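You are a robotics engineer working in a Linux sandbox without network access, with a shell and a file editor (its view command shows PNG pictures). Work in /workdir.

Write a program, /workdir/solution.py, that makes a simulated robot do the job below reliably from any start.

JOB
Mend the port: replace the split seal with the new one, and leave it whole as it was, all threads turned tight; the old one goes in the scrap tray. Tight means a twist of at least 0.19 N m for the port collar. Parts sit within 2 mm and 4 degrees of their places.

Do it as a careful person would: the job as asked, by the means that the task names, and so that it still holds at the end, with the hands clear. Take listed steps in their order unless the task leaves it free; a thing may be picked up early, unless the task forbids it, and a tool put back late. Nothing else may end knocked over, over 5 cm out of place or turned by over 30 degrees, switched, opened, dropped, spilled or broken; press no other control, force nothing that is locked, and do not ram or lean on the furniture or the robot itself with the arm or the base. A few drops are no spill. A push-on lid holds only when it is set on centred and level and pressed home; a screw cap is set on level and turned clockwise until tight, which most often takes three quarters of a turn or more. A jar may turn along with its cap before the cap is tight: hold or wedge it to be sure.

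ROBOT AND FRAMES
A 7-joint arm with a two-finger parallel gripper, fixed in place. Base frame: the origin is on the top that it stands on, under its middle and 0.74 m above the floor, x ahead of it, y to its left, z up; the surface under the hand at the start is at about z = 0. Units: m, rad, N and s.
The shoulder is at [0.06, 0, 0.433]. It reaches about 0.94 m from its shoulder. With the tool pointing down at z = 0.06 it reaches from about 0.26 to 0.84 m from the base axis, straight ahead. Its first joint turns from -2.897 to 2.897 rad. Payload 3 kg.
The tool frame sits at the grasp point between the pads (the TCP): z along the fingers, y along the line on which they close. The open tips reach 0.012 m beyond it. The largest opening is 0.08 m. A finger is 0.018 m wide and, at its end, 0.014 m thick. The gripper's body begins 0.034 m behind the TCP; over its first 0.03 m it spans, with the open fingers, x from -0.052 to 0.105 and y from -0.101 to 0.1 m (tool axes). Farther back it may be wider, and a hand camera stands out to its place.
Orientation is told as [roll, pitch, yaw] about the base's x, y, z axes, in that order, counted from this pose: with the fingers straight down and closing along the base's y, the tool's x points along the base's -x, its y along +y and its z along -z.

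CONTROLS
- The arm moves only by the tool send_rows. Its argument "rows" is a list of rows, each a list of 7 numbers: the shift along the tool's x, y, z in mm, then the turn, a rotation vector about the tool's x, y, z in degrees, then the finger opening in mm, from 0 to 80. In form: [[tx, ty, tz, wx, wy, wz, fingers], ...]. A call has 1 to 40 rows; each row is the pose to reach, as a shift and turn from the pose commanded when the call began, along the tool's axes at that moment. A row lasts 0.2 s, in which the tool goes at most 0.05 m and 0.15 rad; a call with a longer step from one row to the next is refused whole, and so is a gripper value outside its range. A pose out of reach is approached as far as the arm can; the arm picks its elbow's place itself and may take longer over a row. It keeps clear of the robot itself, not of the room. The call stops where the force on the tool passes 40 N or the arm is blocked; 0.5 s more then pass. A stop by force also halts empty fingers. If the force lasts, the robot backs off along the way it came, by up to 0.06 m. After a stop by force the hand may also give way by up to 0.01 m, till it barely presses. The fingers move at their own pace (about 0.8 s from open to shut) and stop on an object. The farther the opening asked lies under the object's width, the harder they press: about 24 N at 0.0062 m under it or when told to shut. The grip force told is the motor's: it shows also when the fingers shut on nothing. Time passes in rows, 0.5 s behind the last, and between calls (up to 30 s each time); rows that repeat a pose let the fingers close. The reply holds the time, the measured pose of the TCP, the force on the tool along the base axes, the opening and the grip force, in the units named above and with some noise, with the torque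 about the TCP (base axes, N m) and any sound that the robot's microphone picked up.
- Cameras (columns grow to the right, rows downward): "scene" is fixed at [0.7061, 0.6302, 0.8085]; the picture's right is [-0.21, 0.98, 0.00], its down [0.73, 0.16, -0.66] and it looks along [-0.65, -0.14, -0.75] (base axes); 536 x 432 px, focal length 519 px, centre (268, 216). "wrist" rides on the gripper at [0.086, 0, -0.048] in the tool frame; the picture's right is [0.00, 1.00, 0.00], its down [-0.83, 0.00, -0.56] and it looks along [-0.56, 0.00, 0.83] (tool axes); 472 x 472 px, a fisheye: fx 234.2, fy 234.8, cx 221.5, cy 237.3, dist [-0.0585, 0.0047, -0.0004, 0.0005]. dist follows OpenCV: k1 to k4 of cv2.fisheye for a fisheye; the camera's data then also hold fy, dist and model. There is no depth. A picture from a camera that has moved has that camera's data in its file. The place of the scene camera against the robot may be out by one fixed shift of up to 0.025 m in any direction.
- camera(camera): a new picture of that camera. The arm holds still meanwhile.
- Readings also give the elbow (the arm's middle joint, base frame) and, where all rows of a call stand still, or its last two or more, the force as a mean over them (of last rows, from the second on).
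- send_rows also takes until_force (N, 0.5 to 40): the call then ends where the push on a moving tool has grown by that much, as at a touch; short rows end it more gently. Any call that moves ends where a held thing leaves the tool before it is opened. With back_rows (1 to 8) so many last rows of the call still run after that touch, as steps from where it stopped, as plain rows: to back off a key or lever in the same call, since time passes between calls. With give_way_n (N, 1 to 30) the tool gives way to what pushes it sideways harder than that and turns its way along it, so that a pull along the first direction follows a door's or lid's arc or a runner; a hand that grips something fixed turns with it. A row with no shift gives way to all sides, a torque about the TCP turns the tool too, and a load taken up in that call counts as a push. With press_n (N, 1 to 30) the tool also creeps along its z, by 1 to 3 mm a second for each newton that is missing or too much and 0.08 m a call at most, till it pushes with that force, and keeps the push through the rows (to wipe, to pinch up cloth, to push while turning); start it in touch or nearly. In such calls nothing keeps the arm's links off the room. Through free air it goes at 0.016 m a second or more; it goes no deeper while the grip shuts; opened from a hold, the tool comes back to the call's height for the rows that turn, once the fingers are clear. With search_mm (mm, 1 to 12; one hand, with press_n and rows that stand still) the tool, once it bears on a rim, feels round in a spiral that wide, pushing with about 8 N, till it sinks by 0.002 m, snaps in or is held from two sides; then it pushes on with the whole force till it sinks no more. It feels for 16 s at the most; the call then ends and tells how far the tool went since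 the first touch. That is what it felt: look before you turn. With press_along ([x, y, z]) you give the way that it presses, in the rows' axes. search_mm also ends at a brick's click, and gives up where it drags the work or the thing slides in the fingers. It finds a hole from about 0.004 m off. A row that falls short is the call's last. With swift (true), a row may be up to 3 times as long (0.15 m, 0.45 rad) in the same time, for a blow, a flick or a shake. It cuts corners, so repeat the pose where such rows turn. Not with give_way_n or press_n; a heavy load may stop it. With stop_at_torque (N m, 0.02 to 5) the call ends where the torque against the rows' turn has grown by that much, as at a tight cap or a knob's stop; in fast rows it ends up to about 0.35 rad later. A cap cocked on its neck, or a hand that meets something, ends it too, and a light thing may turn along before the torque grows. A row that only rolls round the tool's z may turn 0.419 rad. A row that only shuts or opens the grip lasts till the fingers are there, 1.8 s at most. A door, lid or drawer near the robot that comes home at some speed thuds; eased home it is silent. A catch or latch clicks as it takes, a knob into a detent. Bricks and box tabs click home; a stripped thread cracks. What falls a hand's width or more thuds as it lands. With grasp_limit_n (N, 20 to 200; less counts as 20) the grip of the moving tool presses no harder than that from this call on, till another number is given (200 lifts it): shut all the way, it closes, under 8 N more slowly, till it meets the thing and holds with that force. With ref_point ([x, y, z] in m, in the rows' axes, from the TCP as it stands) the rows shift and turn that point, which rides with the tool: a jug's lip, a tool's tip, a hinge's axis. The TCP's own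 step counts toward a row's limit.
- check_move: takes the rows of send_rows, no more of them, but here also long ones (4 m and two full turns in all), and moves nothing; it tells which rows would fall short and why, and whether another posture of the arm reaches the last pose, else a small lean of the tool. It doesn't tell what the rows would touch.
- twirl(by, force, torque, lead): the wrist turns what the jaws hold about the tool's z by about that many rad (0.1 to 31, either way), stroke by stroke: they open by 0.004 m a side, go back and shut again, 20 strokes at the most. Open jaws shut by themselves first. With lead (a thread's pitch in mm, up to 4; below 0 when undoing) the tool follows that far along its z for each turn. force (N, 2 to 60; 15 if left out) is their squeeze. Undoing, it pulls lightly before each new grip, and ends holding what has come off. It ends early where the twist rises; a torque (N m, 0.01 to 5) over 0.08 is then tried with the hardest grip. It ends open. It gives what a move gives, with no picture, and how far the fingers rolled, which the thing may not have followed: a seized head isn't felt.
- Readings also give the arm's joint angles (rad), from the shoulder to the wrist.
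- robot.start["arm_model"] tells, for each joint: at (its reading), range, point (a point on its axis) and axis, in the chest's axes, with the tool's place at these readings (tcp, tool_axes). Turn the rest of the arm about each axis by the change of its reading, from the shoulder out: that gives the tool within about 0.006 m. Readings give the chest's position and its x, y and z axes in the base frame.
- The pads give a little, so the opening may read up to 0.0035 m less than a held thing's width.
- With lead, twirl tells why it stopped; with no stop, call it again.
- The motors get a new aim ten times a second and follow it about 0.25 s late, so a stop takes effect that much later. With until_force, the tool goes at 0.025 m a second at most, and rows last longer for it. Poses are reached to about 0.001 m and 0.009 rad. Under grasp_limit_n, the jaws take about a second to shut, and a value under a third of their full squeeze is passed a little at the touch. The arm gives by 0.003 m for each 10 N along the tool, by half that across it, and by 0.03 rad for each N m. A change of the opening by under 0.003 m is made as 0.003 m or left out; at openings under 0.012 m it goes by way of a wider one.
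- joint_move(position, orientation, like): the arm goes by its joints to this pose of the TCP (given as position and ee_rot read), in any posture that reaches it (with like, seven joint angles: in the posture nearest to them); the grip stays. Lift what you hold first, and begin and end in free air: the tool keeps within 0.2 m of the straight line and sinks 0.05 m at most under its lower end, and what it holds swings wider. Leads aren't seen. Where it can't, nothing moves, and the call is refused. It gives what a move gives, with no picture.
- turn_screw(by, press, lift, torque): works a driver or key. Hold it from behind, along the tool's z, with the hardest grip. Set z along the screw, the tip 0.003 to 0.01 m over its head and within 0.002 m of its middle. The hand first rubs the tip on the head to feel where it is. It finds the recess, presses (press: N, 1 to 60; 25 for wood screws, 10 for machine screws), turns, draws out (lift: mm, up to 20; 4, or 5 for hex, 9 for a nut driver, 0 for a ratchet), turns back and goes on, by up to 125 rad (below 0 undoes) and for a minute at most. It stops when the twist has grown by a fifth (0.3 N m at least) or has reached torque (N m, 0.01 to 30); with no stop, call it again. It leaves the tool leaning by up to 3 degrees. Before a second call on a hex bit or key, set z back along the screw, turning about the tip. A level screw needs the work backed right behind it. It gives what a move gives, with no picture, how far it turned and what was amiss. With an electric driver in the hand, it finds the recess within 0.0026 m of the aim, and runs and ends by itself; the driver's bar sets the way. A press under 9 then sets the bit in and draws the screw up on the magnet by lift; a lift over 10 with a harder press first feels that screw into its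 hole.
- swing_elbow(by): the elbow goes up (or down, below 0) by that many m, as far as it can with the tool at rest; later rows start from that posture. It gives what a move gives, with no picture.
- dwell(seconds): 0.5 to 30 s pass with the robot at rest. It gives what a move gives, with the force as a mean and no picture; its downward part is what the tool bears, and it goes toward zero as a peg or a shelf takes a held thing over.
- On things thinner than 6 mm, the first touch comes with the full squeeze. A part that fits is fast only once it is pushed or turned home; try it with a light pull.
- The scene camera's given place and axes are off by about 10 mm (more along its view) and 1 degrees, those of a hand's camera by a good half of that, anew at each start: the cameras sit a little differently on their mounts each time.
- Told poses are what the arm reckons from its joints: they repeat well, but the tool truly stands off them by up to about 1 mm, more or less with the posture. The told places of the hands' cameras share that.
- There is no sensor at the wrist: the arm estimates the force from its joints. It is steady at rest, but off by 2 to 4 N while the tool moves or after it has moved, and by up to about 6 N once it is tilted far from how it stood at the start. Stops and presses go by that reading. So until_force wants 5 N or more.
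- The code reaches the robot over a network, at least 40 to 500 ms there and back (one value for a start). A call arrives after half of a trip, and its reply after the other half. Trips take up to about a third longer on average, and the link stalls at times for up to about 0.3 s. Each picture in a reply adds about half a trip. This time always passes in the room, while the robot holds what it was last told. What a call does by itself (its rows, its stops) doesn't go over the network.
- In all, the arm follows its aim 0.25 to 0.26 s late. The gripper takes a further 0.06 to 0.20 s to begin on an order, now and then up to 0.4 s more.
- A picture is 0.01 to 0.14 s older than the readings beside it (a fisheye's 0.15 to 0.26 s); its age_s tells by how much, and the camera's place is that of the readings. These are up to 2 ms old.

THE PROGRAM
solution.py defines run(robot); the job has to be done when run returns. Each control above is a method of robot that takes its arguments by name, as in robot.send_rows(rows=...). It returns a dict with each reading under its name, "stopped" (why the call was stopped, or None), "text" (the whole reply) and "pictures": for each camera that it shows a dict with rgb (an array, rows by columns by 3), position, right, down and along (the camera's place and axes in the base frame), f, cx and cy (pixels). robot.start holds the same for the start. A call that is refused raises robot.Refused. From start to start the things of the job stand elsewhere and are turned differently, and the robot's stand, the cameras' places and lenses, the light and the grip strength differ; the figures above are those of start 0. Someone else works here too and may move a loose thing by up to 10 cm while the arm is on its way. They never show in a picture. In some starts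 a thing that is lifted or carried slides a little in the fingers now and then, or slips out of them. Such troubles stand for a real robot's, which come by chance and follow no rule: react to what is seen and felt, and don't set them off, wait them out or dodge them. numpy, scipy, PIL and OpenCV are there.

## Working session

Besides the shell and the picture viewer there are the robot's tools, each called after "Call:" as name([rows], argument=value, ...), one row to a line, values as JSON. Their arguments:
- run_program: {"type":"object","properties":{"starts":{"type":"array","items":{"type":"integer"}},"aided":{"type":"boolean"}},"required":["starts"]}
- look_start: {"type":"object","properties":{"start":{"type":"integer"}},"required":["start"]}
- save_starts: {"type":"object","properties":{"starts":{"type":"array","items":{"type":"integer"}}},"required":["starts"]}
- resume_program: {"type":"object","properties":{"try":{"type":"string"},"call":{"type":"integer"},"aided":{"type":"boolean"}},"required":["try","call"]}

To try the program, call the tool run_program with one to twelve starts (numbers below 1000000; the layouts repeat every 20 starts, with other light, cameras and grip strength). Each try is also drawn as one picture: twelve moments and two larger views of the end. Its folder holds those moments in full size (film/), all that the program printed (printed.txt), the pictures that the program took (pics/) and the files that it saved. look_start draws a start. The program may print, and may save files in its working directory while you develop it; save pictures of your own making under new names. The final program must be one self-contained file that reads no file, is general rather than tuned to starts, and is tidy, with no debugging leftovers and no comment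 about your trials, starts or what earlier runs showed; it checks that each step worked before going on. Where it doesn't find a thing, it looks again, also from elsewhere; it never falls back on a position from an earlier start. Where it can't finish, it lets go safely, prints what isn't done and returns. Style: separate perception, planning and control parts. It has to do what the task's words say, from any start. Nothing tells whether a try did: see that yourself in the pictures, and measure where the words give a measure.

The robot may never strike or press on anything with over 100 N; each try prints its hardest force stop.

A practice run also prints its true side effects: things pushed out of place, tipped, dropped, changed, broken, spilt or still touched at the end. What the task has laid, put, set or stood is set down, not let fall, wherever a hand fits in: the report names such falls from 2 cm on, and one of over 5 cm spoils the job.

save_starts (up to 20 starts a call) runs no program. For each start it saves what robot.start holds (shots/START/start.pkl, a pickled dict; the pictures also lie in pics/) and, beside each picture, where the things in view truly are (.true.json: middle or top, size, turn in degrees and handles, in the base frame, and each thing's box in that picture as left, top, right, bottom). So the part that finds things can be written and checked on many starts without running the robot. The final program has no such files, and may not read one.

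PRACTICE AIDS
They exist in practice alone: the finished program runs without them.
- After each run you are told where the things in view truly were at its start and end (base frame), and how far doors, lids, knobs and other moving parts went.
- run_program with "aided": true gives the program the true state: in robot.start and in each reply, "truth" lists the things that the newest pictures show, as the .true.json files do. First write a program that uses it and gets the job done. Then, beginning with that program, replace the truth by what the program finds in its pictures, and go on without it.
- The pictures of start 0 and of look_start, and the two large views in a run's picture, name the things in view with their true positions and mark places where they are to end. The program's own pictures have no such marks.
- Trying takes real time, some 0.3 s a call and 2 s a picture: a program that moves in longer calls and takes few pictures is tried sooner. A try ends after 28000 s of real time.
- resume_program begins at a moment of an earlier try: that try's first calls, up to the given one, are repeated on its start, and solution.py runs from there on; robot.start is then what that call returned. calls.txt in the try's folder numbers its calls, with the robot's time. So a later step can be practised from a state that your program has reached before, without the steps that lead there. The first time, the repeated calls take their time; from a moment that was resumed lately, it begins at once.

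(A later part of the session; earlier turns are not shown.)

```bash
cd /workdir && cat src/c_planning.py
```

```text
# =============================================================================
# Planning
# =============================================================================

REACH = (0.235, 0.77)       # level distance of the flange from the shoulder
FLANGE = 0.207              # the wrist joints lie this far behind the TCP
WRIST_OFFSET = 0.088        # and this far from the flange toward the shoulder
UPPER_ARM, FOREARM = 0.327, 0.393
FOREARM_CRANK = 0.21        # the forearm's axis points this far under the line from elbow to wrist
FOLDED = 0.225              # least distance from the shoulder to the wrist joints
BENT_BACK = -0.56           # the fingers bend no farther outward from the forearm's axis
WRIST_MIDDLE = 0.785        # yaw, counted from the arm's bearing, in the middle of the wrist's range
WRIST_PLAY = 2.55           # how far the hand may turn from there
YAWS = np.linspace(0, 2 * np.pi, 24, endpoint=False)
LEVEL = np.radians(7)       # a part that seems tilted by less lies level
LEANS = np.radians(np.arange(0, 57, 7))
HAND_ROOM = 0.135           # things nearer than this to a part can be in the hand's way
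HIGHEST = 0.33              # of the TCP: there may be shelves over the bench

Solid = namedtuple("Solid", "centre axes half round")   # a box, or a cylinder along its z
Grip = namedtuple("Grip", "offset opening width")       # the TCP's distance from the part's axis; gap before and after
Grasp = namedtuple("Grasp", "pose grip")
Hold = namedtuple("Hold", "part spot opening")          # the spot is in the tool frame


def block(middle, yaw, half, bottom, top):
    return Solid(at_height(middle, (bottom + top) / 2), turn(yaw * UP), np.array([*half, (top - bottom) / 2]), False)


def cylinder(spot, radius, height):
    return Solid(spot.centre, turn(swing(UP, spot.axis)), np.array([radius, height / 2]), True)


def distance(solid, points):
    local = abs((points - solid.centre) @ solid.axes)
    if solid.round:
        local = np.stack([norm(local[..., :2]), local[..., 2]], -1)
    excess = local - solid.half
    return norm(np.maximum(excess, 0)) + np.minimum(excess.max(-1), 0)


def clearance(solids, points):
    return np.min([distance(solid, points) for solid in solids], 0)


class Bench:
    """What is known of the things on the bench."""

    def __init__(self):
        self.port = None        # the port's axis, at z = 0
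        self.yaw = 0.0          # of the long sides of housing and board
        self.leaflet = None     # from the port to its lower edge
        self.tray = None
        self.spots = {}         # where each part that is not in the hand was last
        self.snags = []         # poses of the hand that did not work out

    def seat(self, part):
        return Spot(at_height(self.port, part.seat), UP)

    def floors(self):
        """The solids whose tops things can lie on."""
        solids = [block(SHOULDER, 0.0, (1.2, 1.2), -0.1, 0.0)]
        if self.port is not None:
            solids += [block(self.port, self.yaw, BOARD_HALF, -0.1, BOARD_TOP),
                       block(self.port, self.yaw, HOUSING_HALF, 0.0, HOUSING_TOP)]
        if self.tray is not None:
            solids.append(block(self.tray.centre, self.tray.yaw, (TRAY_HALF, TRAY_HALF), 0.0, TRAY_FLOOR))
        return solids

    def obstacles(self, without=None):
        solids = [block((-0.02, 0.037), 0.0, (0.18, 0.185), 0.0, 0.102),     # the robot's stand
                  cylinder(Spot(at_height(SHOULDER, 0.25), UP), 0.11, 0.5)]
        solids += [cylinder(spot, part.radius, part.height) for part, spot in self.spots.items() if part != without]
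        if self.port is not None:
            solids += [block(self.port, self.yaw, NEST_HALF, 0.0, NEST_TOP),
                       block(self.port, self.yaw, HOUSING_HALF, 0.0, HOUSING_TOP),
                       cylinder(self.seat(NECK), NECK.radius, NECK.height)]
        if self.tray is not None:
            solids += [block(self.tray.centre + (TRAY_HALF - 0.002) * heading(side), side, (0.003, TRAY_HALF),
                             0.0, TRAY_RIM) for side in self.tray.yaw + np.arange(4) * np.pi / 2]
        if self.leaflet is not None:
            axes = turn(np.arctan2(*self.leaflet[1::-1]) * UP) @ turn((0.0, LEAFLET_LEAN, 0.0))
            half = np.array([0.03, 0.3, 0.15])
            solids.append(Solid(self.port + self.leaflet + axes @ (half * (1, 0, 1)), axes, half, False))
        return solids

    def floor(self, points):
        """The height of what lies under each point."""
        heights = np.zeros(points.shape[:-1])
        for solid in self.floors():
            under = (abs((points - solid.centre) @ solid.axes)[..., :2] < solid.half[:2]).all(-1)
            heights = np.where(under, np.maximum(heights, solid.centre[2] + solid.half[2]), heights)
        return heights

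    def resting(self, part, points):
        """The middle of the part lying level at each point."""
        heights = self.floor(points) + part.foot + part.height / 2
        heights = np.where(apart(points, self.port) < 0.02, part.seat, heights)
        return np.concatenate([points[..., :2], heights[..., None]], -1)

    def on_port(self, part, spot):
        """Whether the part is on its seat, or only needs pressing or screwing down."""
        return apart(spot.centre, self.port) < 0.003 and abs(spot.centre[2] - part.seat) < 0.007 \
            and tilt(spot.axis) < 1.5 * LEVEL

    def taken(self, part, spot):
        """Whether something else is in this spot; on the port, parts nest in each other."""
        return apart(spot.centre, self.port) > 0.02 and clearance(self.obstacles(part), spot.centre) < 0

    def in_tray(self, spot):
        offset = (spot.centre - self.tray.centre) @ turn(self.tray.yaw * UP)
        return spot.centre[2] < TRAY_RIM and abs(offset[:2]).max() < TRAY_HALF - 0.015

    def lies_flat(self, part, spot):
        return tilt(spot.axis) < LEVEL and abs(spot.centre[2] - self.resting(part, spot.centre)[2]) < 0.003

    def lies_aside(self, part, spot):
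        return self.lies_flat(part, spot) and not self.in_tray(spot) \
            and self.floor(spot.centre) < HOUSING_TOP


def bearing(position):
    return np.arctan2(position[1] - SHOULDER[1], position[0] - SHOULDER[0])


def unwound(yaw, position):
    """The value of a yaw that lies within the wrist's range at this position."""
    middle = bearing(position) + WRIST_MIDDLE
    return middle + wrap(yaw - middle)


def between(start, goal, shares):
    """Poses on the way from start to goal: round the shoulder, and turning the way that the wrist allows."""
    def coordinates(pose):
        yaw, lean = yaw_and_lean(pose)
        return np.array([apart(pose.position, SHOULDER), bearing(pose.position), pose.position[2],
                         unwound(yaw, pose.position), *lean])
    first, last = coordinates(start), coordinates(goal)
    return [Pose(at_height(SHOULDER + radius * heading(angle), z), turn(lean) @ turn(yaw * UP) @ HAND_DOWN)
            for radius, angle, z, yaw, *lean in first + np.outer(shares, last - first)]


def turning(start, goal):
    """The angle that the hand turns through between two poses."""
    (yaw0, lean0), (yaw1, lean1) = yaw_and_lean(start), yaw_and_lean(goal)
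    return np.hypot(unwound(yaw1, goal.position) - unwound(yaw0, start.position), norm(lean1 - lean0))


def crowding(pose):
    """How much nearer to the shoulder a pose is than the arm folds with its elbow up."""
    flange = backed(pose, FLANGE).position
    nearest = WRIST_OFFSET + np.sqrt(max(FOLDED ** 2 - (flange[2] - SHOULDER[2]) ** 2, 0.0))
    return max(nearest, REACH[0]) - apart(flange, SHOULDER)


def outward(position):
    return heading(bearing(position))


def sideways(position):
    return np.cross(UP, outward(position))


def wrist_bend(pose):
    """The angle from the forearm's axis inward to the fingers, with the elbow up."""
    flange = backed(pose, FLANGE).position
    out, up = apart(flange, SHOULDER) - WRIST_OFFSET, flange[2] - SHOULDER[2]
    span = np.hypot(out, up)
    at_wrist = np.arccos(min((FOREARM ** 2 + span ** 2 - UPPER_ARM ** 2) / (2 * FOREARM * span), 1.0))
    return np.arctan2(up, out) - at_wrist - FOREARM_CRANK + np.arccos(pose.axes[:, 2] @ outward(flange))


def reachable(pose):
    yaw, lean = yaw_and_lean(pose)
    flange = backed(pose, FLANGE).position
    return (crowding(pose) < 0 and apart(flange, SHOULDER) < REACH[1]
            and norm(lean) < LEANS[-1] + 0.01 and wrist_bend(pose) > BENT_BACK + 0.3 * norm(lean)
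            and abs(wrap(yaw - bearing(flange) - WRIST_MIDDLE)) < WRIST_PLAY)


def steps(start, goal, pace, spin=0.14):
    """The way between two poses in even steps, bent outward where it comes too near the shoulder."""
    leaning = norm(yaw_and_lean(goal)[1] - yaw_and_lean(start)[1])
    count = max(norm(goal.position - start.position) / pace, turning(start, goal) / spin, leaning / 0.07, 1)
    while True:
        way = [shifted(pose, max(crowding(pose), 0.0) * outward(pose.position))
               for pose in between(start, goal, np.linspace(0, 1, int(np.ceil(count)) + 1))]
        longest = norm(np.diff([pose.position for pose in way], axis=0)).max()
        if longest < 1.05 * pace:
            return way[1:]
        count = np.ceil(count) * longest / pace


def carried(pose, spot):
    """A spot given in the tool frame, in the base frame."""
    return Spot(pose.position + pose.axes @ spot.centre, pose.axes @ spot.axis)


def radials(axis):
    """Directions all round an axis, beginning with a level one."""
    level = heading(np.arctan2(axis[1], axis[0]) + np.pi / 2)
    return np.outer(np.cos(YAWS), level) + np.outer(np.sin(YAWS), np.cross(axis, level))


def part_points(part, spot):
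    rim_points = spot.centre + part.radius * radials(spot.axis)
    return np.vstack([rim_points + spot.axis * (part.height / 2 + part.foot) * end for end in (-1, 1)])


def in_sight(solids, eye, part, spot):
    """The share of the part's upper half that can be seen past the solids."""
    targets = part_points(part, spot)[::2]
    targets = targets[np.argsort(-targets[:, 2])[:len(targets) // 2]]
    lines = targets + np.linspace(0.06, 0.7, 12)[:, None, None] * (eye - targets)
    return (clearance(solids, lines).min(0) > 0).mean()


def choose(bench, now, options, opening, without=None, way=None):
    """The best of (pose, cost) options for the hand, or None if none is free.

    Room round the hand counts for a pose; turning from `now`, a tightly
    folded arm, a sideways lean and earlier snags count against it.
    With `way`, the hand also has to be free that far back along its fingers.
    """
    obstacles, floors = bench.obstacles(without), bench.floors()
    pieces = hand_pieces(opening)
    fingers, body = np.vstack(pieces[:4]), np.vstack(pieces[4:] + [HAND_BACK])
    if way is not None:
        fingers = np.vstack([fingers - share * way * UP for share in (0.0, 0.33, 0.66, 1.0)])
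    best, best_cost = None, np.inf
    for pose, cost in sorted(options, key=lambda option: option[1]):
        if cost >= best_cost:
            break
        cost += 0.1 * turning(now, pose)
        if cost >= best_cost or not reachable(pose):
            continue
        cost += max(0.0, 1 + crowding(pose) / 0.03) + abs(pose.axes[:, 2] @ sideways(pose.position))
        cost += sum(2.0 for snag in bench.snags if apart(snag.position, pose.position) < 0.02
                    and abs(snag.position[2] - pose.position[2]) < 0.04 and turning(snag, pose) < 0.6)
        tips = pose.position + fingers @ pose.axes.T
        finger_room = clearance(obstacles, tips).min()
        body_room = clearance(obstacles + floors, pose.position + body @ pose.axes.T).min()
        if finger_room > 0.0005 and body_room > 0.003 and clearance(floors, tips).min() > 0:
            cost += max(0.0, 1 - finger_room / 0.006) + max(0.0, 1 - body_room / 0.02)
            if cost < best_cost:
                best, best_cost = pose, cost
    return best


def overhead_pose(bench, now, target, height, opening):
    """A pose with the wrist camera straight over the target, as low from `height` on as is free."""
    for z in np.arange(height, HIGHEST, 0.03):
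        poses = [upright(at_height(target, z) + CAMERA[0] * heading(yaw), yaw) for yaw in YAWS]
        pose = choose(bench, now, [(pose, 0.0) for pose in poses], opening)
        if pose is not None:
            return pose
    return None


def aslant_pose(bench, now, part, spot, opening):
    """A pose with the fingers over the part and the wrist camera's sight of one of its ends free."""
    obstacles = bench.obstacles(part)
    for z in part_points(part, spot)[:, 2].max() + np.arange(0.04, 0.25, 0.025):
        options = []
        for aside in (0.0, 0.025, 0.05):
            for yaw in YAWS:
                pose = upright(at_height(spot.centre + aside * outward(spot.centre), z), yaw)
                eye = pose.position + pose.axes @ CAMERA
                sight = in_sight(obstacles, eye, part, spot)
                facing = max(abs(heading(yaw) @ spot.axis), abs(spot.axis[2]))
                if sight > 0.7 and 0.07 < apart(eye, spot.centre) < 0.105:
                    options.append((pose, 3 * (1 - sight) + 2 * (1 - facing) + 20 * aside))
        pose = choose(bench, now, options, opening)
        if pose is not None:
            return pose
    return None


def grips(part):
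    """The ways to hold a part, the best first: across a hard one, or by a thin wall."""
    across = [Grip(0.0, 2 * part.radius + room, 2 * part.radius) for room in (0.015, 0.007)]
    by_wall = [Grip(part.radius - 0.0033, opening, 0.004) for opening in (0.016, 0.013)]
    return by_wall if part.soft else across + by_wall if part == RING else across


def approaches(axis, closing):
    """Directions for fingers that close along a line: down the part's axis, or leaning about that line."""
    steepest = unit(-UP + closing * closing[2])
    return [-axis] + list(turn(np.outer(np.r_[LEANS, -LEANS[1:]], closing)) @ steepest)


def plan_grasp(bench, now, part, spot):
    """A free grasp, as square to the part's top as can be."""
    floors = bench.floors()
    for grip in grips(part):
        tips = np.vstack(hand_pieces(grip.opening)[:4])
        options = []
        for closing in radials(spot.axis):
            for approach in approaches(spot.axis, closing):
                axes = np.column_stack([np.cross(closing, approach), closing, approach])
                camera_side, _, against = spot.axis @ axes
                skew = np.arccos(np.clip(-against, -1, 1))
                past_middle = (part.depth - part.height / 2) * abs(against) + 0.008 * np.sin(skew)
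                pose = Pose(spot.centre + grip.offset * closing + (past_middle - TIP) * approach, axes)
                lack = 0.001 - clearance(floors, pose.position + tips @ axes.T).min()
                short = max(0.0, lack) / max(-approach[2], 0.1)
                # The hand can lean farther with its camera up, to set the part upright again.
                left_over = max(0.0, skew - LEANS[-2 if camera_side > 0 else 4])
                cost = 1.5 * skew + 2 * left_over + 100 * short + 3 * (tilt(spot.axis) < LEVEL / 2 < skew)
                if short < 0.003 + 0.005 * np.sin(skew):
                    options.append((backed(pose, short), cost))
        pose = choose(bench, now, options, grip.opening, part, way=0.03)
        if pose is not None:
            return Grasp(pose, grip)
    return None


def movable_neighbour(bench, now, part):
    """The nearest other part that lies in the hand's way to this one and can be taken, or None."""
    gaps = {other: apart(spot.centre, bench.spots[part].centre) for other, spot in bench.spots.items()
            if other != part and bench.lies_aside(other, spot)}
    return next((other for other in sorted(gaps, key=gaps.get)
                 if gaps[other] < HAND_ROOM and plan_grasp(bench, now, other, bench.spots[other])), None)


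def hold_of(part, spot, pose, grip):
    """Where a part comes to lie in the hand when the fingers shut on it."""
    centre, axis = (spot.centre - pose.position) @ pose.axes, spot.axis @ pose.axes
    return Hold(part, Spot(centre * (1, 0, 1) - (0, grip.offset, 0), unit(axis * (1, 0, 1))), grip.opening)


def is_square(hold):
    """Whether a part is held straight and in the best way, as it has to be to go on the port."""
    return tilt(-hold.spot.axis) < LEVEL / 2 and hold.spot.centre[1] == -grips(hold.part)[0].offset


def laying_poses(hold, point, cost=0.0):
    """(pose, cost) options that bring the held part down on a point of a floor, as upright as can be."""
    righting = swing(HAND_DOWN @ hold.spot.axis, UP)
    options = []
    for lean in {norm(righting)} if norm(righting) < LEVEL else set(np.minimum(LEANS, norm(righting))):
        axes = turn(lean * unit(righting)) @ HAND_DOWN
        spot = carried(Pose(np.zeros(3), axes), hold.spot)
        bottom = at_height(spot.centre, part_points(hold.part, spot)[:, 2].min())
        options += [(Pose(point - spin @ bottom, spin @ axes), cost + 4 * tilt(spot.axis))
                    for spin in turn(np.outer(YAWS, UP))]
    return options


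def plan_set_aside(bench, now, hold, view, shun=None):
    """A pose that sets the held part on bare board.

    The place is near the port, clear of all else, and away from the leaflet and the point to `shun`.
    """
    part = hold.part
    places = grid(at_height(bench.port, BOARD_TOP), 0.25, 0.0125).reshape(-1, 3)
    inside = np.array(BOARD_HALF) - part.radius - abs((places - bench.port) @ turn(bench.yaw * UP))[:, :2]
    room = clearance(bench.obstacles(), places + 0.005 * UP) - part.radius
    cost = (apart(places, bench.port) + 2 * np.maximum(0.04 - room, 0)
            + 2 * np.maximum(0.03 - inside.min(1), 0) + 0.05 * ~bare_board(view, places, part.radius + 0.005))
    if bench.leaflet is not None:
        cost += np.maximum((places - bench.port) @ unit(bench.leaflet), 0)
    if shun is not None:
        cost += apart(places, shun) < HAND_ROOM
    usable = (inside.min(1) > 0.008) & (room > 0.015)
    best = np.flatnonzero(usable)[np.argsort(cost[usable])][:40]
    options = [option for index in best for option in laying_poses(hold, places[index], 20 * cost[index])]
    return choose(bench, now, options, hold.opening, way=0.03)


def plan_scrap(bench, now, hold):
    """A pose that lays the held part in the tray, in its middle if that can be reached."""
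    middle = at_height(bench.tray.centre, TRAY_FLOOR)
    options = laying_poses(hold, middle)
    for offset in 0.012 * heading(YAWS[::3]):
        options += laying_poses(hold, middle + offset, 0.5)
    return choose(bench, now, options, hold.opening, way=0.03)


def plan_route(bench, start, goal, opening, hold):
    """The legs of a way: to a height that keeps the hand and its load clear, across upright, and to the goal.

    The load stays clear even if it slides down to the tips.
    """
    load = [part_points(hold.part, hold.spot) + slide * UP for slide in (0.0, hold.part.depth)] if hold else []
    points = np.vstack(hand_pieces(opening) + [HAND_BACK] + load)
    solids = bench.obstacles() + bench.floors()
    height = np.clip(0.14, *sorted((start.position[2], goal.position[2])))
    while True:
        first, last = at_level(start, height), at_level(goal, height)
        stops = [first, righted(first), righted(last), last]
        way = [first] + [pose for leg in zip(stops, stops[1:]) for pose in steps(*leg, 0.015)]
        lack = 0.010 - clearance(solids, np.vstack([pose.position + points @ pose.axes.T for pose in way])).min()
        if lack <= 0 or height >= HIGHEST:
            return list(zip([start] + stops, stops + [goal]))
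        height = min(height + max(lack, 0.004), HIGHEST)


def search_stations(bench, middle):
    """(place, height) for views over ever more of the bench, beginning round `middle`."""
    along, across = heading(bench.yaw), heading(bench.yaw + np.pi / 2)
    places = [bench.port + x * along + y * across
              for x in (-0.3, -0.18, -0.06, 0.06, 0.18, 0.3) for y in (-0.22, -0.08, 0.08)]
    if bench.leaflet is not None and bench.leaflet @ across < 0:
        places = [2 * bench.port - place for place in places]
    places.sort(key=lambda place: apart(place, middle))
    return [(middle, 0.2), (bench.port, 0.3)] + [(place, 0.17) for place in places]
```

```bash
cd /workdir && cat src/d_control.py
```

```text
# =============================================================================
# Control
# =============================================================================

class Setback(Exception):
    """A step went wrong in a way that is worth another try."""


class Slipped(Setback):
    """The held part left the fingers."""


class Snagged(Setback):
    """The hand did not get to a pose."""

    def __init__(self, reason, pose):
        super().__init__(reason)
        self.pose = pose


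class Unfinished(Exception):
    """The job cannot go on."""


class Arm:
    """Moves the tool to poses in the base frame.

    Rows count from the pose last commanded, which the robot does not tell, so
    `aim` keeps track of it.
    """

    def __init__(self, robot):
        self.robot = robot
        self.reading = robot.start
        self.opening = min(robot.start["finger_gap"], WIDEST)
        self.aim = self.pose

    @property
    def pose(self):
        return Pose(np.array(self.reading["position"], float),
                    Rotation.from_euler("xyz", self.reading["ee_rot"]).as_matrix() @ HAND_DOWN)

    @property
    def gap(self):
        return self.reading["finger_gap"]

    def call(self, control, **arguments):
        """Use one of the robot's controls; returns whether it was stopped."""
        try:
            self.reading = control(**arguments)
        except self.robot.Refused as refusal:
            raise Setback(f"a move was refused ({refusal})") from refusal
        stopped = self.reading["stopped"]
        if stopped:
            self.aim = self.pose
            if "left the tool" in stopped:
                raise Slipped("the part slipped out of the fingers")
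        return bool(stopped)

    def send(self, poses, **options):
        """Run through the poses, in as many calls as it takes; returns whether it was stopped."""
        while poses:
            count = sum(turning(self.aim, pose) < 3.1 for pose in poses[:40])
            batch, poses = poses[:count], poses[count:]
            rows = [[*1000 * (pose.position - self.aim.position) @ self.aim.axes,
                     *Rotation.from_matrix(self.aim.axes.T @ pose.axes).as_rotvec(degrees=True), 1000 * self.opening]
                    for pose in batch]
            if self.call(self.robot.send_rows, rows=np.round(rows, 4).tolist(), **options):
                return True
            self.aim = batch[-1]
        return False

    def move(self, goal, pace, spin=0.14, **options):
        """Go to a pose at `pace` and `spin` a row at most; returns whether it was stopped."""
        return self.send(steps(self.aim, goal, pace, spin), **options)

    def travel(self, goal, pace=0.04, start=None):
        """Go to a pose through free air.  If the tool does not get there, it goes back the way it came."""
        origin = self.aim
        way = steps(start or origin, goal, pace)
        if norm(way[-1].position - origin.position) < 0.001 and turning(origin, goal) < 0.01:
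            return
        stopped = self.send(steps(origin, way[0], 0.048) + way[1:])
        off, askew = norm(self.pose.position - way[-1].position), turning(goal, self.pose)
        if stopped or off > 0.005 or askew > 0.05:
            self.aim = self.pose
            self.move(origin, 0.02)
            raise Snagged("the arm was stopped on its way" if stopped else "a pose was out of reach", goal)
        self.aim, = between(way[-1], self.pose, [1.0 if off > 0.0015 or askew > 0.015 else 0.4])

    def feel(self, goal, expected=0.0):
        """Go slowly toward a pose until something is touched; returns how far short the tool stays.

        The force reading is noisy, so a touch more than `expected` short counts only if it comes again.
        """
        short = np.inf
        while self.move(goal, 0.002, until_force=5):
            before, short = short, max(norm(goal.position - self.pose.position), 1e-6)
            if short < expected or before - short < 0.002:
                return short
        return 0.0

    def press(self, force):
        """From a touch, push on along the fingers very slowly; returns whether the force was met."""
        return self.move(backed(self.aim, -0.0235), 0.0006, until_force=force)

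    def raise_elbow(self):
        """Keep the elbow from wandering out to the side, where furniture may be."""
        for _ in range(2):
            if abs((self.reading["elbow"] - SHOULDER) @ sideways(self.aim.position)) > 0.05 and not leans(self.aim):
                self.call(self.robot.swing_elbow, by=0.3)

    def roll(self, angle, spin, **options):
        """Turn about the vertical as a nut on the port's thread does; returns whether it was stopped."""
        goal = Pose(self.aim.position + angle * THREAD_PITCH / (2 * np.pi) * UP, turn(angle * UP) @ self.aim.axes)
        return self.move(goal, 0.01, spin, **options)

    def open(self, opening):
        if abs(opening - self.opening) > 0.001:
            self.opening = opening
            self.send([self.aim])

    def shut(self, force):
        self.opening = 0.0
        self.send([self.aim] * 2, grasp_limit_n=force)

    def rest(self):
        self.call(self.robot.dwell, seconds=0.5)

    def twist(self):
        """The torque against turning clockwise, as seen from above."""
        return self.reading["moment"][2]

    def picture(self, camera):
        self.rest()
        return self.robot.camera(camera=camera)["pictures"][camera]
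```

```bash
cd /workdir && cat src/e_job.py
```

```text
# =============================================================================
# The job
# =============================================================================

SURVEY_HEIGHT = 0.30        # of the TCP: above the leaflet
STROKE = 3.0                # how far the collar is turned with one grip
TIGHT = 0.45                # N m read at the hand: the twist asked for plus the reading's error
COLLAR_GRIP = grips(COLLAR)[0]
TRIES = 12


class Job:
    def __init__(self, robot):
        self.arm = Arm(robot)
        self.bench = Bench()
        self.mount, self.grey = np.zeros(6), NEUTRAL
        self.overview = None        # a view of the whole board
        self.hold = None
        self.fallen = set()         # parts that have slipped out and not been set down since
        self.height_error = 0.0     # of the arm's reckoning, felt on the port as it was
        self.to_do = ["take the port apart", "put the split seal in the scrap tray",
                      "fit the new seal, the window and the pressure ring", "screw the collar on tight"]

    # ---- the course of the job ----

    def run(self):
        self.persist(self.get_bearings)
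        for part in (COLLAR, RING, WINDOW):
            self.persist(self.lay_aside, part)
        self.to_do.pop(0)
        self.persist(self.scrap)
        self.to_do.pop(0)
        self.build()
        self.to_do = ["put the split seal in the scrap tray"]
        self.persist(self.scrap)
        self.to_do = []

    def attempt(self, step, *arguments):
        """Run a step; after a setback, get the hand free again and return 0."""
        try:
            return step(*arguments)
        except Setback as setback:
            self.note(setback)
            if not self.get_free():
                raise Unfinished("the hand cannot get free") from setback
            return 0

    def note(self, setback):
        print(f"Trying again: {setback}.")
        if isinstance(setback, Snagged):
            self.bench.snags.append(setback.pose)

    def persist(self, step, *arguments):
        """Repeat a step, which acts or else returns True, until it sees that its aim is met."""
        if not any(self.attempt(step, *arguments) for _ in range(TRIES)):
            raise Unfinished("a step failed again and again")

    def lay_aside(self, part):
        spot = self.find(part)
        if self.bench.lies_aside(part, spot):
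            return True
        self.take(part, spot)
        self.set_aside()
        return False

    def scrap(self):
        spot = self.find(SPLIT_SEAL)
        if apart(spot.centre, self.bench.tray.centre) < 0.15:
            self.find_tray([self.bench.tray])
        if self.bench.in_tray(spot) and SPLIT_SEAL not in self.fallen:
            return True
        self.take(SPLIT_SEAL, spot)
        self.find_tray([self.bench.tray])
        self.lay(plan_scrap(self.bench, self.arm.aim, self.hold))
        return False

    def build(self):
        """Fit the parts in turn, going back a layer whenever the one below turns out to be amiss."""
        layers = [NECK, NEW_SEAL, WINDOW, RING, COLLAR]
        layer = 1
        for _ in range(4 * TRIES):
            layer = max(1, layer + self.attempt(self.fit, layers[layer], layers[layer - 1]))
            if layer == len(layers):
                return
        if layers[layer] == COLLAR:
            self.to_do.pop(0)
        raise Unfinished(f"the {layers[layer].name} would not go home")

    def fit(self, part, base):
        """Returns 1 once the part is seen and felt to be home, -1 if its base is not, and else 0."""
        spot = self.find(part)
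        if self.bench.on_port(part, spot) and part not in self.fallen and self.make_fast(part, spot):
            return 1
        lay_aside = self.bench.lies_aside(part, spot)
        self.take(part, spot)
        square_grip = lay_aside and is_square(self.hold)
        if square_grip and self.tops_the_port(base):
            self.put_on_port(base)
            return 0
        self.set_aside()
        return -1 if square_grip else 0

    def get_free(self):
        """Set down what the hand still holds, open it and lift it off; returns whether that worked."""
        arm = self.arm
        for _ in range(TRIES):
            try:
                if self.hold is not None:
                    self.set_aside()
                if arm.opening == 0.0:
                    arm.open(min(arm.gap + 0.012, WIDEST))
                arm.move(at_level(arm.aim, min(arm.aim.position[2] + 0.02, HIGHEST)), 0.01)
                return True
            except Setback as setback:
                self.note(setback)
        return False

    def withdraw(self):
        """End with the hand empty and clear; what cannot be set aside is set down on the spot."""
        arm = self.arm
        try:
            if not self.get_free() and self.hold is not None:
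                arm.feel(at_level(arm.aim, TIP))
                self.release()
            arm.travel(at_level(arm.aim, max(arm.aim.position[2], 0.2)))
        except Setback as reason:
            print(f"The hand could not withdraw: {reason}.")

    # ---- looking ----

    def look(self):
        return View(self.arm.picture("wrist"), self.mount, self.grey, self.arm.pose, self.arm.gap)

    def look_from(self, pose):
        if pose is None:
            raise Setback("there is no free place to look from")
        self.go(pose)
        return self.look()

    def overhead(self, target, height):
        return overhead_pose(self.bench, self.arm.aim, target, height, self.arm.opening)

    def close_over(self, point):
        return self.overhead(point, max(point[2] + 0.06, 0.11))

    def get_bearings(self):
        """Find the housing, calibrate the wrist camera on its collar and survey the board."""
        arm, bench = self.arm, self.bench
        arm.travel(at_level(arm.aim, max(arm.aim.position[2], SURVEY_HEIGHT)))
        view, housing = self.find_housing()
        self.grey = view.grey = board_grey(view, housing.centre)
        bench.port, bench.yaw = at_height(housing.centre, 0.0), housing.yaw
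        bench.leaflet = leaflet_foot(view, bench.port, bench.yaw)
        bench.spots = {part: bench.seat(part) for part in (COLLAR, RING, WINDOW, SPLIT_SEAL)}

        self.mount = np.zeros(6)
        views = []
        for yaw in bearing(bench.port) + WRIST_MIDDLE + np.array([-0.5, 0.0, 0.5]) * np.pi:
            for pose in (upright(at_height(bench.port, 0.15) + CAMERA[0] * heading(yaw), yaw),
                         upright(at_height(bench.port, 0.13), yaw)):
                if choose(bench, pose, [(pose, 0.0)], arm.opening) is not None:
                    views.append(self.look_from(pose))
        views.append(self.look_from(self.overhead(bench.port, 0.22)))
        self.mount, collar, miss = calibrate(views, bench.seat(COLLAR).centre)
        if miss > 0.6:
            raise Setback("the views of the collar do not agree")
        bench.port = at_height(collar, 0.0)
        bench.spots = {part: bench.seat(part) for part in bench.spots}

        view.mount = self.mount
        self.overview = view
        bench.leaflet = leaflet_foot(view, bench.port, bench.yaw)
        self.height_error = self.feel_top(COLLAR)
        hints = [patch for each in [view] + views for patch in tray_patches(each, bench.port, 0.4)]
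        self.find_tray(sorted(hints, key=lambda patch: -patch.width)[:2])
        self.find(NEW_SEAL)
        return True

    def home_in(self, name, patches_in, half, low, stations):
        """Look from each (place, height) and move over the likeliest patch until it is seen whole from `low`."""
        for place, height in stations:
            for _ in range(3):
                pose = self.overhead(place, height)
                view = pose and self.look_from(pose)
                patches = view and patches_in(view, place, 0.1 + height)
                if not patches:
                    break
                patch = patches[0]
                if height == low and apart(view.eye, patch.centre) < 0.2 * low:
                    if norm(np.array([patch.length, patch.width]) / 2 - half) < 0.012:
                        return view, patch
                    break
                place, height = patch.centre, low
        raise Unfinished(f"the {name} is nowhere to be seen")

    def find_housing(self):
        """Look where either camera shows something like the housing, then all round."""
        hints = housing_patches(self.look(), self.arm.aim.position, 0.45)[:1]
        hints += housing_patches(View(self.arm.picture("scene")), SHOULDER, 0.9)
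        places = [hint.centre for hint in hints]
        places += [SHOULDER + 0.3 * heading(angle) for angle in (0.0, 0.7, 1.4, 0.7, -0.7, -1.4)]
        return self.home_in("housing", housing_patches, HOUSING_HALF, SURVEY_HEIGHT,
                            [(place, SURVEY_HEIGHT) for place in places])

    def find_tray(self, hints):
        stations = [(hint.centre, 0.12) for hint in hints]
        stations += search_stations(self.bench, hints[0].centre if hints else self.bench.port)
        _, self.bench.tray = self.home_in("scrap tray", tray_patches, TRAY_HALF, 0.12, stations)

    def find(self, part):
        """Look for a part where it was last, then further afield; returns its spot."""
        known = self.bench.spots.get(part)
        middle = self.bench.port if known is None else known.centre
        if known is None:
            spot = self.search(part, self.overview, middle, 0.36)
        else:
            view = self.look_from(self.close_over(middle))
            spot = self.inspect(part, known, view) or self.search(part, view, middle, 0.13)
        for place, height in search_stations(self.bench, middle) if spot is None else ():
            pose = self.overhead(place, height)
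            spot = pose and self.search(part, self.look_from(pose), place, 1.1 * height)
            if spot:
                break
        if not spot:
            raise Unfinished(f"the {part.name} is nowhere to be seen")
        self.bench.spots[part] = spot
        return spot

    def search(self, part, view, middle, reach):
        """Take a close look at whatever resembles the part in a view."""
        places = self.bench.resting(part, grid(middle, reach, 0.0025).reshape(-1, 3))
        places = places[clearance(self.bench.obstacles(part), places) > 0]
        fits = [fit_part([view], part, Spot(place, UP), 0.012, np.pi / 2) for place in likely_places(view, part, places, 4)]
        for fit in sorted(fits, key=lambda fit: -fit.edge * fit.colour):
            pose = self.close_over(fit.spot.centre) if fit.edge > 0.25 and fit.colour > 0.1 else None
            spot = pose and self.inspect(part, fit.spot, self.look_from(pose))
            if spot:
                return spot
        return None

    def inspect(self, part, guess, above):
        """The part's spot from a view from above and one from the side, or None if it is not there."""
        fit = fit_part([above], part, guess, 0.012, np.pi / 2)
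        pose = aslant_pose(self.bench, self.arm.aim, part, fit.spot, self.arm.opening) if matches(fit) else None
        if pose is None:
            return None
        aslant = self.look_from(pose)
        fit = fit_part([above, aslant], part, Spot(fit.spot.centre, UP), (0.005, 0.005, 0.015), np.pi / 2)
        if not matches(fit) or self.bench.taken(part, fit.spot):
            return None
        spot = Spot(fit.spot.centre, top_axis(aslant, part, fit.spot))
        if self.bench.lies_flat(part, spot):
            level = refine([above], part, Spot(spot.centre, UP), 0.0).spot
            return Spot(self.bench.resting(part, level.centre), UP)
        return spot

    def tops_the_port(self, part):
        """Whether this part is the top of the port and in its place; if so, the port's place is renewed."""
        seat = self.bench.seat(part)
        fit = fit_part([self.look_from(self.close_over(seat.centre))], part, seat, (0.005, 0.005, 0.002), 0.0)
        if not matches(fit) or fit.colour < 0.7 or apart(fit.spot.centre, seat.centre) > 0.0035:
            return False
        self.bench.port = at_height(fit.spot.centre, 0.0)
        return True

    # ---- handling ----

    def go(self, goal):
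        arm = self.arm
        with self.minding_the_load():
            for start, end in plan_route(self.bench, arm.aim, goal, max(arm.opening, arm.gap), self.hold):
                arm.raise_elbow()
                arm.travel(end, 0.025 if self.hold else 0.045, start)

    @contextmanager
    def minding_the_load(self):
        """If the held part slips out, note that it lies somewhere under the hand."""
        try:
            yield
        except Slipped:
            self.let_go(falls=True)
            raise

    def let_go(self, falls=False):
        if self.hold is not None:
            hold, self.hold = self.hold, None
            spot = carried(self.arm.pose, hold.spot)
            self.bench.spots[hold.part] = Spot(self.bench.resting(hold.part, spot.centre), UP) if falls else spot
            self.fallen = self.fallen | {hold.part} if falls else self.fallen - {hold.part}
            self.arm.open(hold.opening)

    def reach_over_port(self, height, opening, yaw=None):
        """Bring the open hand over the port, with the TCP at this height."""
        poses = [upright(at_height(self.bench.port, height), each) for each in (YAWS if yaw is None else [yaw])]
        pose = choose(self.bench, self.arm.aim, [(pose, 0.0) for pose in poses], opening)
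        if pose is None:
            raise Setback("there is no room over the port")
        self.arm.open(opening)
        self.go(pose)

    def feel_top(self, part, force=0.0):
        """How far the port's top part stands proud under both tips, after pressing it with `force`."""
        arm = self.arm
        top = part.seat + part.height / 2 + part.foot + TIP
        self.reach_over_port(top + 0.016, 0.026)
        above = arm.aim
        touched = arm.feel(at_level(above, top - 0.006), 0.0075)
        if touched and force:
            arm.press(force)
        proud = arm.pose.position[2] - top
        arm.travel(above, 0.005)
        if not touched:
            raise Setback(f"the tips did not meet the {part.name}")
        return proud

    def take(self, part, spot):
        arm, bench = self.arm, self.bench
        on_port = bench.on_port(part, spot)
        if on_port and part == COLLAR:
            self.unscrew(spot)
        else:
            grasp = plan_grasp(bench, arm.aim, part, spot)
            if grasp is None:
                self.make_room(part)
                raise Setback(f"there was no room to take the {part.name}")
            arm.open(grasp.grip.opening)
            self.go(backed(grasp.pose, part.depth + 0.018))
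            arm.travel(backed(grasp.pose, part.depth + 0.008), 0.006)
            if arm.feel(grasp.pose, 0.003) > (0.004 if part.soft else 0.003):
                raise Snagged(f"the fingers met something on their way to the {part.name}", grasp.pose)
            self.grip(part, grasp.grip)
            self.hold = hold_of(part, spot, arm.pose, grasp.grip)
            if on_port and part.soft and not self.lifts_off():
                self.let_go()
                raise Setback(f"the {part.name} sticks to the housing")
        del bench.spots[part]
        with self.minding_the_load():
            arm.travel(backed(arm.aim, 0.035 if on_port and part == COLLAR else 0.015), 0.005)

    def make_room(self, part):
        neighbour = movable_neighbour(self.bench, self.arm.aim, part)
        if neighbour is not None:
            self.take(neighbour, self.find(neighbour))
            self.set_aside(self.bench.spots[part].centre)

    def grip(self, part, grip):
        self.arm.shut(30 if part == COLLAR else 20)
        if abs(self.arm.gap - grip.width) > 0.005:
            raise Setback(f"the fingers did not get hold of the {part.name}")

    def lifts_off(self):
        """Lift the held part by less than the nest's depth; if the housing comes along, put it back."""
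        before, start = self.look(), self.arm.aim
        with self.minding_the_load():
            self.arm.move(shifted(start, 0.005 * UP), 0.002)
            if not came_along(before, self.look(), "teal", at_height(self.bench.port, HOUSING_TOP), 0.06):
                return True
            self.arm.move(start, 0.002)
        return False

    def lay(self, pose):
        """Bring the held part down at a pose until it touches, let go and lift the hand off."""
        arm = self.arm
        if pose is None:
            raise Setback(f"there is no room to set the {self.hold.part.name} down")
        self.go(shifted(pose, (self.hold.part.depth + 0.012) * UP))
        with self.minding_the_load():
            if not arm.feel(shifted(pose, -0.01 * UP), 0.012):
                raise Setback(f"the {self.hold.part.name} did not touch down")
        self.release()

    def release(self):
        """Open the fingers and draw them back; a soft part that clings to them is wiped off on its floor."""
        arm, part = self.arm, self.hold.part
        self.let_go()
        down, middle = arm.aim, self.bench.spots[part].centre
        for _ in range(TRIES):
            before = self.look() if part.soft else None
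            arm.move(backed(down, part.depth + 0.008), 0.004)
            if before is None or not came_along(before, self.look(), part.colour, middle, 0.025):
                break
            arm.feel(backed(down, -0.004), 0.006)
            arm.move(shifted(backed(arm.aim, -0.002), -0.003 * down.axes[:, 1]), 0.001)
        arm.travel(backed(arm.aim, 0.01), 0.01)

    def set_aside(self, shun=None):
        self.lay(plan_set_aside(self.bench, self.arm.aim, self.hold, self.overview, shun))

    def put_on_port(self, base):
        """Lower the held part onto the port's top part, unless it has slid in the fingers."""
        arm, hold, part = self.arm, self.hold, self.hold.part
        underside = at_height(self.bench.port, part.seat - part.height / 2 - part.foot)
        lift = base.seat + base.height / 2 + base.foot + part.depth + 0.011 - underside[2]
        pose = choose(self.bench, arm.aim, laying_poses(hold, underside + lift * UP), hold.opening)
        view = self.look_from(pose)
        expected = carried(arm.pose, hold.spot)
        fit = refine([view], part, expected)
        off = fit.spot.centre - expected.centre
        sight = unit(expected.centre - view.eye)
        if fit.edge < 0.25 or norm(np.cross(off, sight)) > 0.002 or abs(off @ sight) > 0.005 \
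                or norm(np.cross(fit.spot.axis, expected.axis)) > 0.1:
            raise Setback(f"the {part.name} has slid in the fingers")
        with self.minding_the_load():
            allowed = 0.003 + (0.008 if part == COLLAR else 0.006 if part.soft else 0.002)
            if arm.feel(shifted(pose, -(lift + 0.003) * UP), allowed) > allowed:
                arm.travel(pose, 0.005)
                raise Setback(f"the {part.name} met something on its way down")
        self.release()

    def make_fast(self, part, spot):
        """Press or screw the port's top part home; returns whether it then stands as high as before."""
        if part == COLLAR and not self.screw(spot):
            return False
        if part == RING:
            self.line_up(spot)
        force = 28 if part.soft else 0 if part == COLLAR else 8
        return self.feel_top(part, force) < self.height_error + 0.001

    # ---- work round the port ----

    def straddle(self, part, spot, depth, yaw):
        """Bring the open fingers down by `depth` on either side of the port's top part."""
        self.bench.port = at_height(spot.centre, 0.0)
        top = spot.centre[2] + part.height / 2
        self.reach_over_port(top + TIP + 0.012, COLLAR_GRIP.opening, yaw)
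        if self.arm.feel(Pose(at_height(self.bench.port, top - depth + TIP), self.arm.aim.axes)):
            raise Setback(f"the fingers met something beside the {part.name}")

    def line_up(self, spot):
        """Shut the fingers round ring, window and seal from two sides, so that they centre on the neck."""
        depth = RING.seat + RING.height / 2 - NEW_SEAL.seat + 0.002
        self.straddle(RING, spot, depth, bearing(spot.centre) + WRIST_MIDDLE - np.pi / 4)
        for angle in (np.pi / 2, 0.0):
            self.grip(RING, grips(RING)[0])
            self.turn_back(angle)
        self.arm.travel(shifted(self.arm.aim, (depth + 0.012) * UP), 0.008)

    def turn_back(self, angle):
        """Let go of the port and turn the open hand round it."""
        self.arm.open(COLLAR_GRIP.opening)
        if self.arm.move(Pose(self.arm.aim.position, turn(angle * UP) @ self.arm.aim.axes), 0.01, 0.4):
            raise Setback("the open hand caught on something")

    def unscrew(self, spot):
        """Turn the collar off its thread; ends holding it, a little lifted."""
        arm = self.arm
        self.straddle(COLLAR, spot, COLLAR.depth, bearing(spot.centre) + WRIST_MIDDLE - STROKE / 2)
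        for stroke in range(1, 17):
            self.grip(COLLAR, COLLAR_GRIP)
            if arm.roll(STROKE, 0.3):
                raise Setback("the hand was stopped while undoing the collar")
            if stroke >= 7:
                middle = arm.pose.position + (COLLAR.depth - TIP - COLLAR.height / 2) * UP
                self.hold = hold_of(COLLAR, Spot(middle, UP), arm.pose, COLLAR_GRIP)
                if self.lifts_off():
                    return
                self.hold = None
            self.turn_back(-STROKE)
        raise Setback("the collar does not come off")

    def screw(self, spot):
        """Turn the collar clockwise until it resists with the twist asked for; returns whether it did."""
        arm = self.arm
        first_yaw = bearing(self.bench.port) + WRIST_MIDDLE + STROKE / 2
        self.straddle(COLLAR, spot, COLLAR.depth, first_yaw)
        tight = False
        for stroke in range(14):
            self.grip(COLLAR, COLLAR_GRIP)
            stopped = arm.roll(-STROKE, 0.2 if stroke < 5 else 0.076, stop_at_torque=0.28)
            self.turn_back(first_yaw - unwound(yaw_and_lean(arm.aim)[0], arm.aim.position))
            if stopped:
                tight = self.try_twist()
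                self.turn_back(first_yaw - unwound(yaw_and_lean(arm.aim)[0], arm.aim.position))
            if tight:
                break
        arm.travel(shifted(arm.aim, (COLLAR.depth + 0.012) * UP), 0.008)
        return tight

    def try_twist(self):
        """With a new grip, turn the collar on in small steps; returns whether it holds against them."""
        self.grip(COLLAR, COLLAR_GRIP)
        slack = self.arm.twist()
        for _ in range(30):
            self.arm.roll(-0.008, 0.01)
            if self.arm.twist() - slack > TIGHT:
                return True
        return False


def run(robot):
    job = Job(robot)
    try:
        job.run()
    except Unfinished as reason:
        print(f"Giving up: {reason}.")
    finally:
        job.withdraw()
    print("Not done: " + "; ".join(job.to_do) + "." if job.to_do else "The port is mended.")
```

```bash
cd /workdir && cat dev/pairs.py && cat dev/dbg.py dev/drop.py && cat dev/tr.sh dev/offs.py && ls; nproc
```

```text
# pairs.py make | test : two-view fits against the truth
import sys,glob,pickle,re,time,numpy as np
sys.path.insert(0,'dev'); import per as S, held
from multiprocessing import Pool
np.set_printoptions(precision=1,suppress=True,linewidth=200)
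NM={'pressure ring':'silver pressure ring'}
def make():
    out=[]; rng=np.random.default_rng(0)
    for d in sorted(sum((glob.glob('runs/'+g) for g in sys.argv[2:]),[])):
        if len(glob.glob(d+'*'))>1: continue
        P,m,grey,port=held.setup(d[5:]); seen=[]
        for i,p in enumerate(P):
            k=re.search(r'inspect:([^/]*)$',p['tag'])
            if not k: continue
            n=NM.get(k.group(1),k.group(1)); t=p['truth'].get(n); t0=P[i-1]['truth'].get(n)
            if not t or not t0: continue
            c=np.array(t['centre'])
            if S.apart(c,P[i-1]['pic']['position'])>.02 or S.norm(c-t0['centre'])>.0015: continue
            odd=4<t['tilt']<176 or (n=='port collar' and t['tilt']>4)
            if sum(S.norm(c-s)<.003 and n==sn for sn,s in seen)>=(2 if odd else 1) or (not odd and rng.random()>.2): continue
            seen.append((n,c)); f=lambda q:(q['pic'],tuple(held.tool(q['read'])),q['read']['finger_gap'])
            out.append((d[5:]+':%d'%i,n,c,t['tilt'],m,grey,f(P[i-1]),f(p)))
    pickle.dump(out,open('/tmp/pairs.pkl','wb')); print(len(out))
def one(k):
    tag,n,c,tl,m,grey,a,b=D[k]; part=held.PARTS[n]; rng=np.random.default_rng(k)
    A,B=(S.View(x[0],m,grey,S.Pose(*x[1]),x[2]) for x in (a,b)); t0=time.process_time()
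    guess=S.Spot(c+rng.uniform(-1,1,3)*(.006,.006,.008),S.UP)
    f1,f2=TEST(part,guess,A,B)
    ax=S.top_axis(B,part,f2.spot); t=np.degrees(S.tilt(ax))
    if part!=S.COLLAR: tl=min(tl,180-tl)
    return tag,n,tl,t,(f2.spot.centre-c)*1e3,f1,f2,time.process_time()-t0
def TEST(part,guess,A,B):
    f1=S.fit_part([A],part,guess,.012,np.pi/2)
    return f1,(S.fit_in_depth([A,B],part,f1.spot) if hasattr(S,'fit_in_depth') else S.fit_part([A,B],part,S.Spot(f1.spot.centre,S.UP),(.005,.005,.015),np.pi/2))
if sys.argv[1]=='make': make()
else:
    D=pickle.load(open('/tmp/pairs.pkl','rb')); K=[k for k in range(len(D)) if len(sys.argv)<3 or re.search(sys.argv[2],D[k][1])]
    R=Pool(2).map(one,K); bad=0; G={}
    for tag,n,tl,t,e,f1,f2,dt in R:
        ok=S.matches(f1) and S.matches(f2) and S.norm(e[:2])<3.5 and abs(e[2])<3.5 and abs(t-tl)<7
        G.setdefault((n[-6:],'odd' if tl>4 else 'level'),[]).append((ok,S.norm(e[:2]),abs(e[2]),abs(t-tl),f2.edge))
        if not ok: print(tag,n[-6:],'t%d/%.0f'%(tl,t),e,'e%.2f c%.2f | e%.2f c%.2f'%(f1.edge,f1.colour,f2.edge,f2.colour))
    for k,v in sorted(G.items()): v=np.array(v); print(k,'%d/%d'%(v[:,0].sum(),len(v)),'median xy z t',np.median(v[:,1:4],0),'edge min %.2f'%v[v[:,0]>0,4].min())
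    print('time %.2f'%np.mean([r[-1] for r in R]))


# ---------------- development harness (not part of the final program) ----------------
import pickle as _pk, functools as _ft, traceback as _tb
np.set_printoptions(precision=1,suppress=True,linewidth=200)
import builtins as _bi
_TF=open('trace.txt','w')
def print(*a):
    _bi.print(*a,file=_TF); _TF.flush()
    if not str(a[0]).startswith((' ','[')): _bi.print(*a)
_LOG=[]; _T={}; _CTX=[]; _N=[0,0]; _LAST=[None]
_NAMES={'pressure ring':'silver pressure ring'}
class _Rob:
    def __init__(s,r): s._r=r; s.start=r.start; s.Refused=r.Refused; s._note('start',{},r.start)
    def _note(s,n,k,r):
        for t in r.get('truth',[]):
            if 'centre' in t: _T[t['name']]=t
        if 'position' in r: _LAST[0]=r
        if r.get('pictures'): _N[1]+=1
        _LOG.append(('/'.join(_CTX),dict(r,call=n,args=k)))
        if r.get('stopped') and 'changed by' not in r['stopped'] or 'heard' in r.get('text',''):
            print('      !',_N[0],r.get('stopped'),[l for l in r['text'].split('\n') if 'heard' in l],np.array(r.get('position',[0]))*1e3)
    def __getattr__(s,n):
        def f(**k):
            r=getattr(s._r,n)(**k); _N[0]+=1; s._note(n,k,r); return r
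        return f
def _fmt(x):
    if isinstance(x,Part): return x.name
    if isinstance(x,Spot): return '%s t%.1f'%(x.centre*1e3,np.degrees(tilt(x.axis)))
    if isinstance(x,Fit): return '%s e%.2f c%.2f'%(_fmt(x.spot),x.edge,x.colour)
    if isinstance(x,Pose): return '%s y%.2f l%.0f'%(x.position*1e3,yaw_and_lean(x)[0],np.degrees(norm(yaw_and_lean(x)[1])))
    if isinstance(x,Grasp): return _fmt(x.pose)+' o%.0f'%(x.grip.opening*1e3)
    if isinstance(x,(float,np.floating)): return '%.4f'%x
    if isinstance(x,(bool,np.bool_,int,type(None))): return str(x)
    if type(x) is tuple: return ' '.join(_fmt(v) for v in x)
    if isinstance(x,np.ndarray): return str(x*1e3)
    return ''
def _trace(owner,name):
    f=getattr(owner,name) if isinstance(owner,type) else owner[name]
    @_ft.wraps(f)
    def g(*a,**k):
        part=next((x for x in a if isinstance(x,Part)),None); _CTX.append(name+(':'+part.name if part else ''))
        try: r=f(*a,**k); o=_fmt(r); return r
        except BaseException as e: o='EXC %r'%e; raise
        finally:
            _CTX.pop(); t=_T.get(_NAMES.get(part.name,part.name)) if part else None
            print('%s[c%d p%d] %s %s -> %s %s'%('  '*len(_CTX),_N[0],_N[1]-1,name,part.name if part else '',o,'| T %s t%s'%(np.array(t['centre'])*1e3,t.get('tilt')) if t else ''))
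    setattr(owner,name,g) if isinstance(owner,type) else owner.__setitem__(name,g)
for _n in 'get_bearings lay_aside scrap fit find search inspect find_tray tops_the_port feel_top take lifts_off lay put_on_port make_fast try_twist get_free in_hand'.split():
    if hasattr(Job,_n): _trace(Job,_n)
for _n in 'came_along plan_scrap calibrate fit_part plan_grasp plan_set_aside'.split(): _trace(globals(),_n)
_trace(Arm,'feel')
_gf=Job.get_free; _SB=[0]; _CAP=[12]
def _capped(self):
    _SB[0]+=1
    if _SB[0]==_CAP[0]: raise RuntimeError('too many setbacks')
    return _gf(self)
Job.get_free=_capped
_run=run
def run(robot):
    try: _run(_Rob(robot))
    except RuntimeError as e: print(str(e))
    except Exception: print(_tb.format_exc()[-900:])
    finally: _pk.dump(_LOG,open('log.pkl','wb')); print('setbacks',_SB[0]-1)

# ---- provoked drops ----
_CAP[0]=30
_JOB=[None]; _DROPS={}; _RNG=[None]; _INGO=[False]
_go=Job.go
def _go2(self,goal):
    _JOB[0]=self
    if _RNG[0] is None: _RNG[0]=np.random.default_rng(int(self.arm.robot.start['pictures']['wrist']['rgb'].sum()))
    _INGO[0]=True
    try: _go(self,goal)
    finally: _INGO[0]=False
Job.go=_go2
_send=Arm.send
def _send2(self,poses,**o):
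    job=_JOB[0]
    if _INGO[0] and job.hold is not None and not o and len(poses)>=2:
        part=job.hold.part
        if _DROPS.get(part,0)<2 and _RNG[0].random()<(0.35 if part==COLLAR else 0.2):
            _DROPS[part]=_DROPS.get(part,0)+1
            k=int(_RNG[0].integers(0,len(poses)-1)); batch=poses[:k+3]
            rows=[[*1000*(p.position-self.aim.position)@self.aim.axes,*Rotation.from_matrix(self.aim.axes.T@p.axes).as_rotvec(degrees=True),0 if i<k else 1000*min(job.hold.opening+0.008,0.08)] for i,p in enumerate(batch)]
            self.call(self.robot.send_rows,rows=np.round(rows,4).tolist()); self.aim=self.pose; self.opening=min(job.hold.opening+0.008,0.08)
            t=_T.get(_NAMES.get(part.name,part.name),{})
            print('  DROP',part.name,'from',batch[min(k+1,len(batch)-1)].position*1e3)
            raise Slipped('provoked '+part.name)
    return _send(self,poses,**o)
Arm.send=_send2
_note=Job.note
def _note2(self,s):
    if 'provoked' in str(s): print(' note',s)
    else: _note(self,s)
Job.note=_note2
#!/bin/bash
# tr.sh RUN from count : short trace
grep -v -e '^ *!' -e fit_part -e ' inspect ' -e came_along -e plan_set_aside /workdir/runs/$1*/trace.txt | sed -E 's/ +/ /g' | cut -c1-130 | tail -n +$2 | head -$3
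# offs.py GLOB : offsets of seal/window/ring from the housing's axis during the build
import sys,glob,pickle,numpy as np
for d in sorted(glob.glob('runs/'+sys.argv[1])):
    L=pickle.load(open(d+'/log.pkl','rb')); rows={}
    for tag,r in L:
        T={t['name']:np.array(t['centre']) for t in r.get('truth',[]) if 'centre' in t}
        if not tag.startswith('fit:') or 'teal dive housing' not in T: continue
        h=T['teal dive housing']; stage=tag.split('/')[0][4:]+('*' if 'make_fast' in tag else '')
        for n in ('new seal','port window','silver pressure ring','port collar'):
            if n in T and np.linalg.norm((T[n]-h)[:2])<.004 and abs(T[n][2]-{'n':.068,'s':.085}.get(n[0],.076))<.002:
                rows.setdefault(n,{})[stage]=tuple(np.round((T[n]-h)[:2]*1e3).astype(int).tolist())
    print(d[5:],' | '.join(n.split()[-1]+':'+' '.join('%s%d,%d'%(s.split()[-1][0].upper()+s[-1]*(s[-1]=='*'),*v) for s,v in st.items()) for n,st in rows.items()))
dev
pics
runs
shots
solution.py
src
start0
2
```

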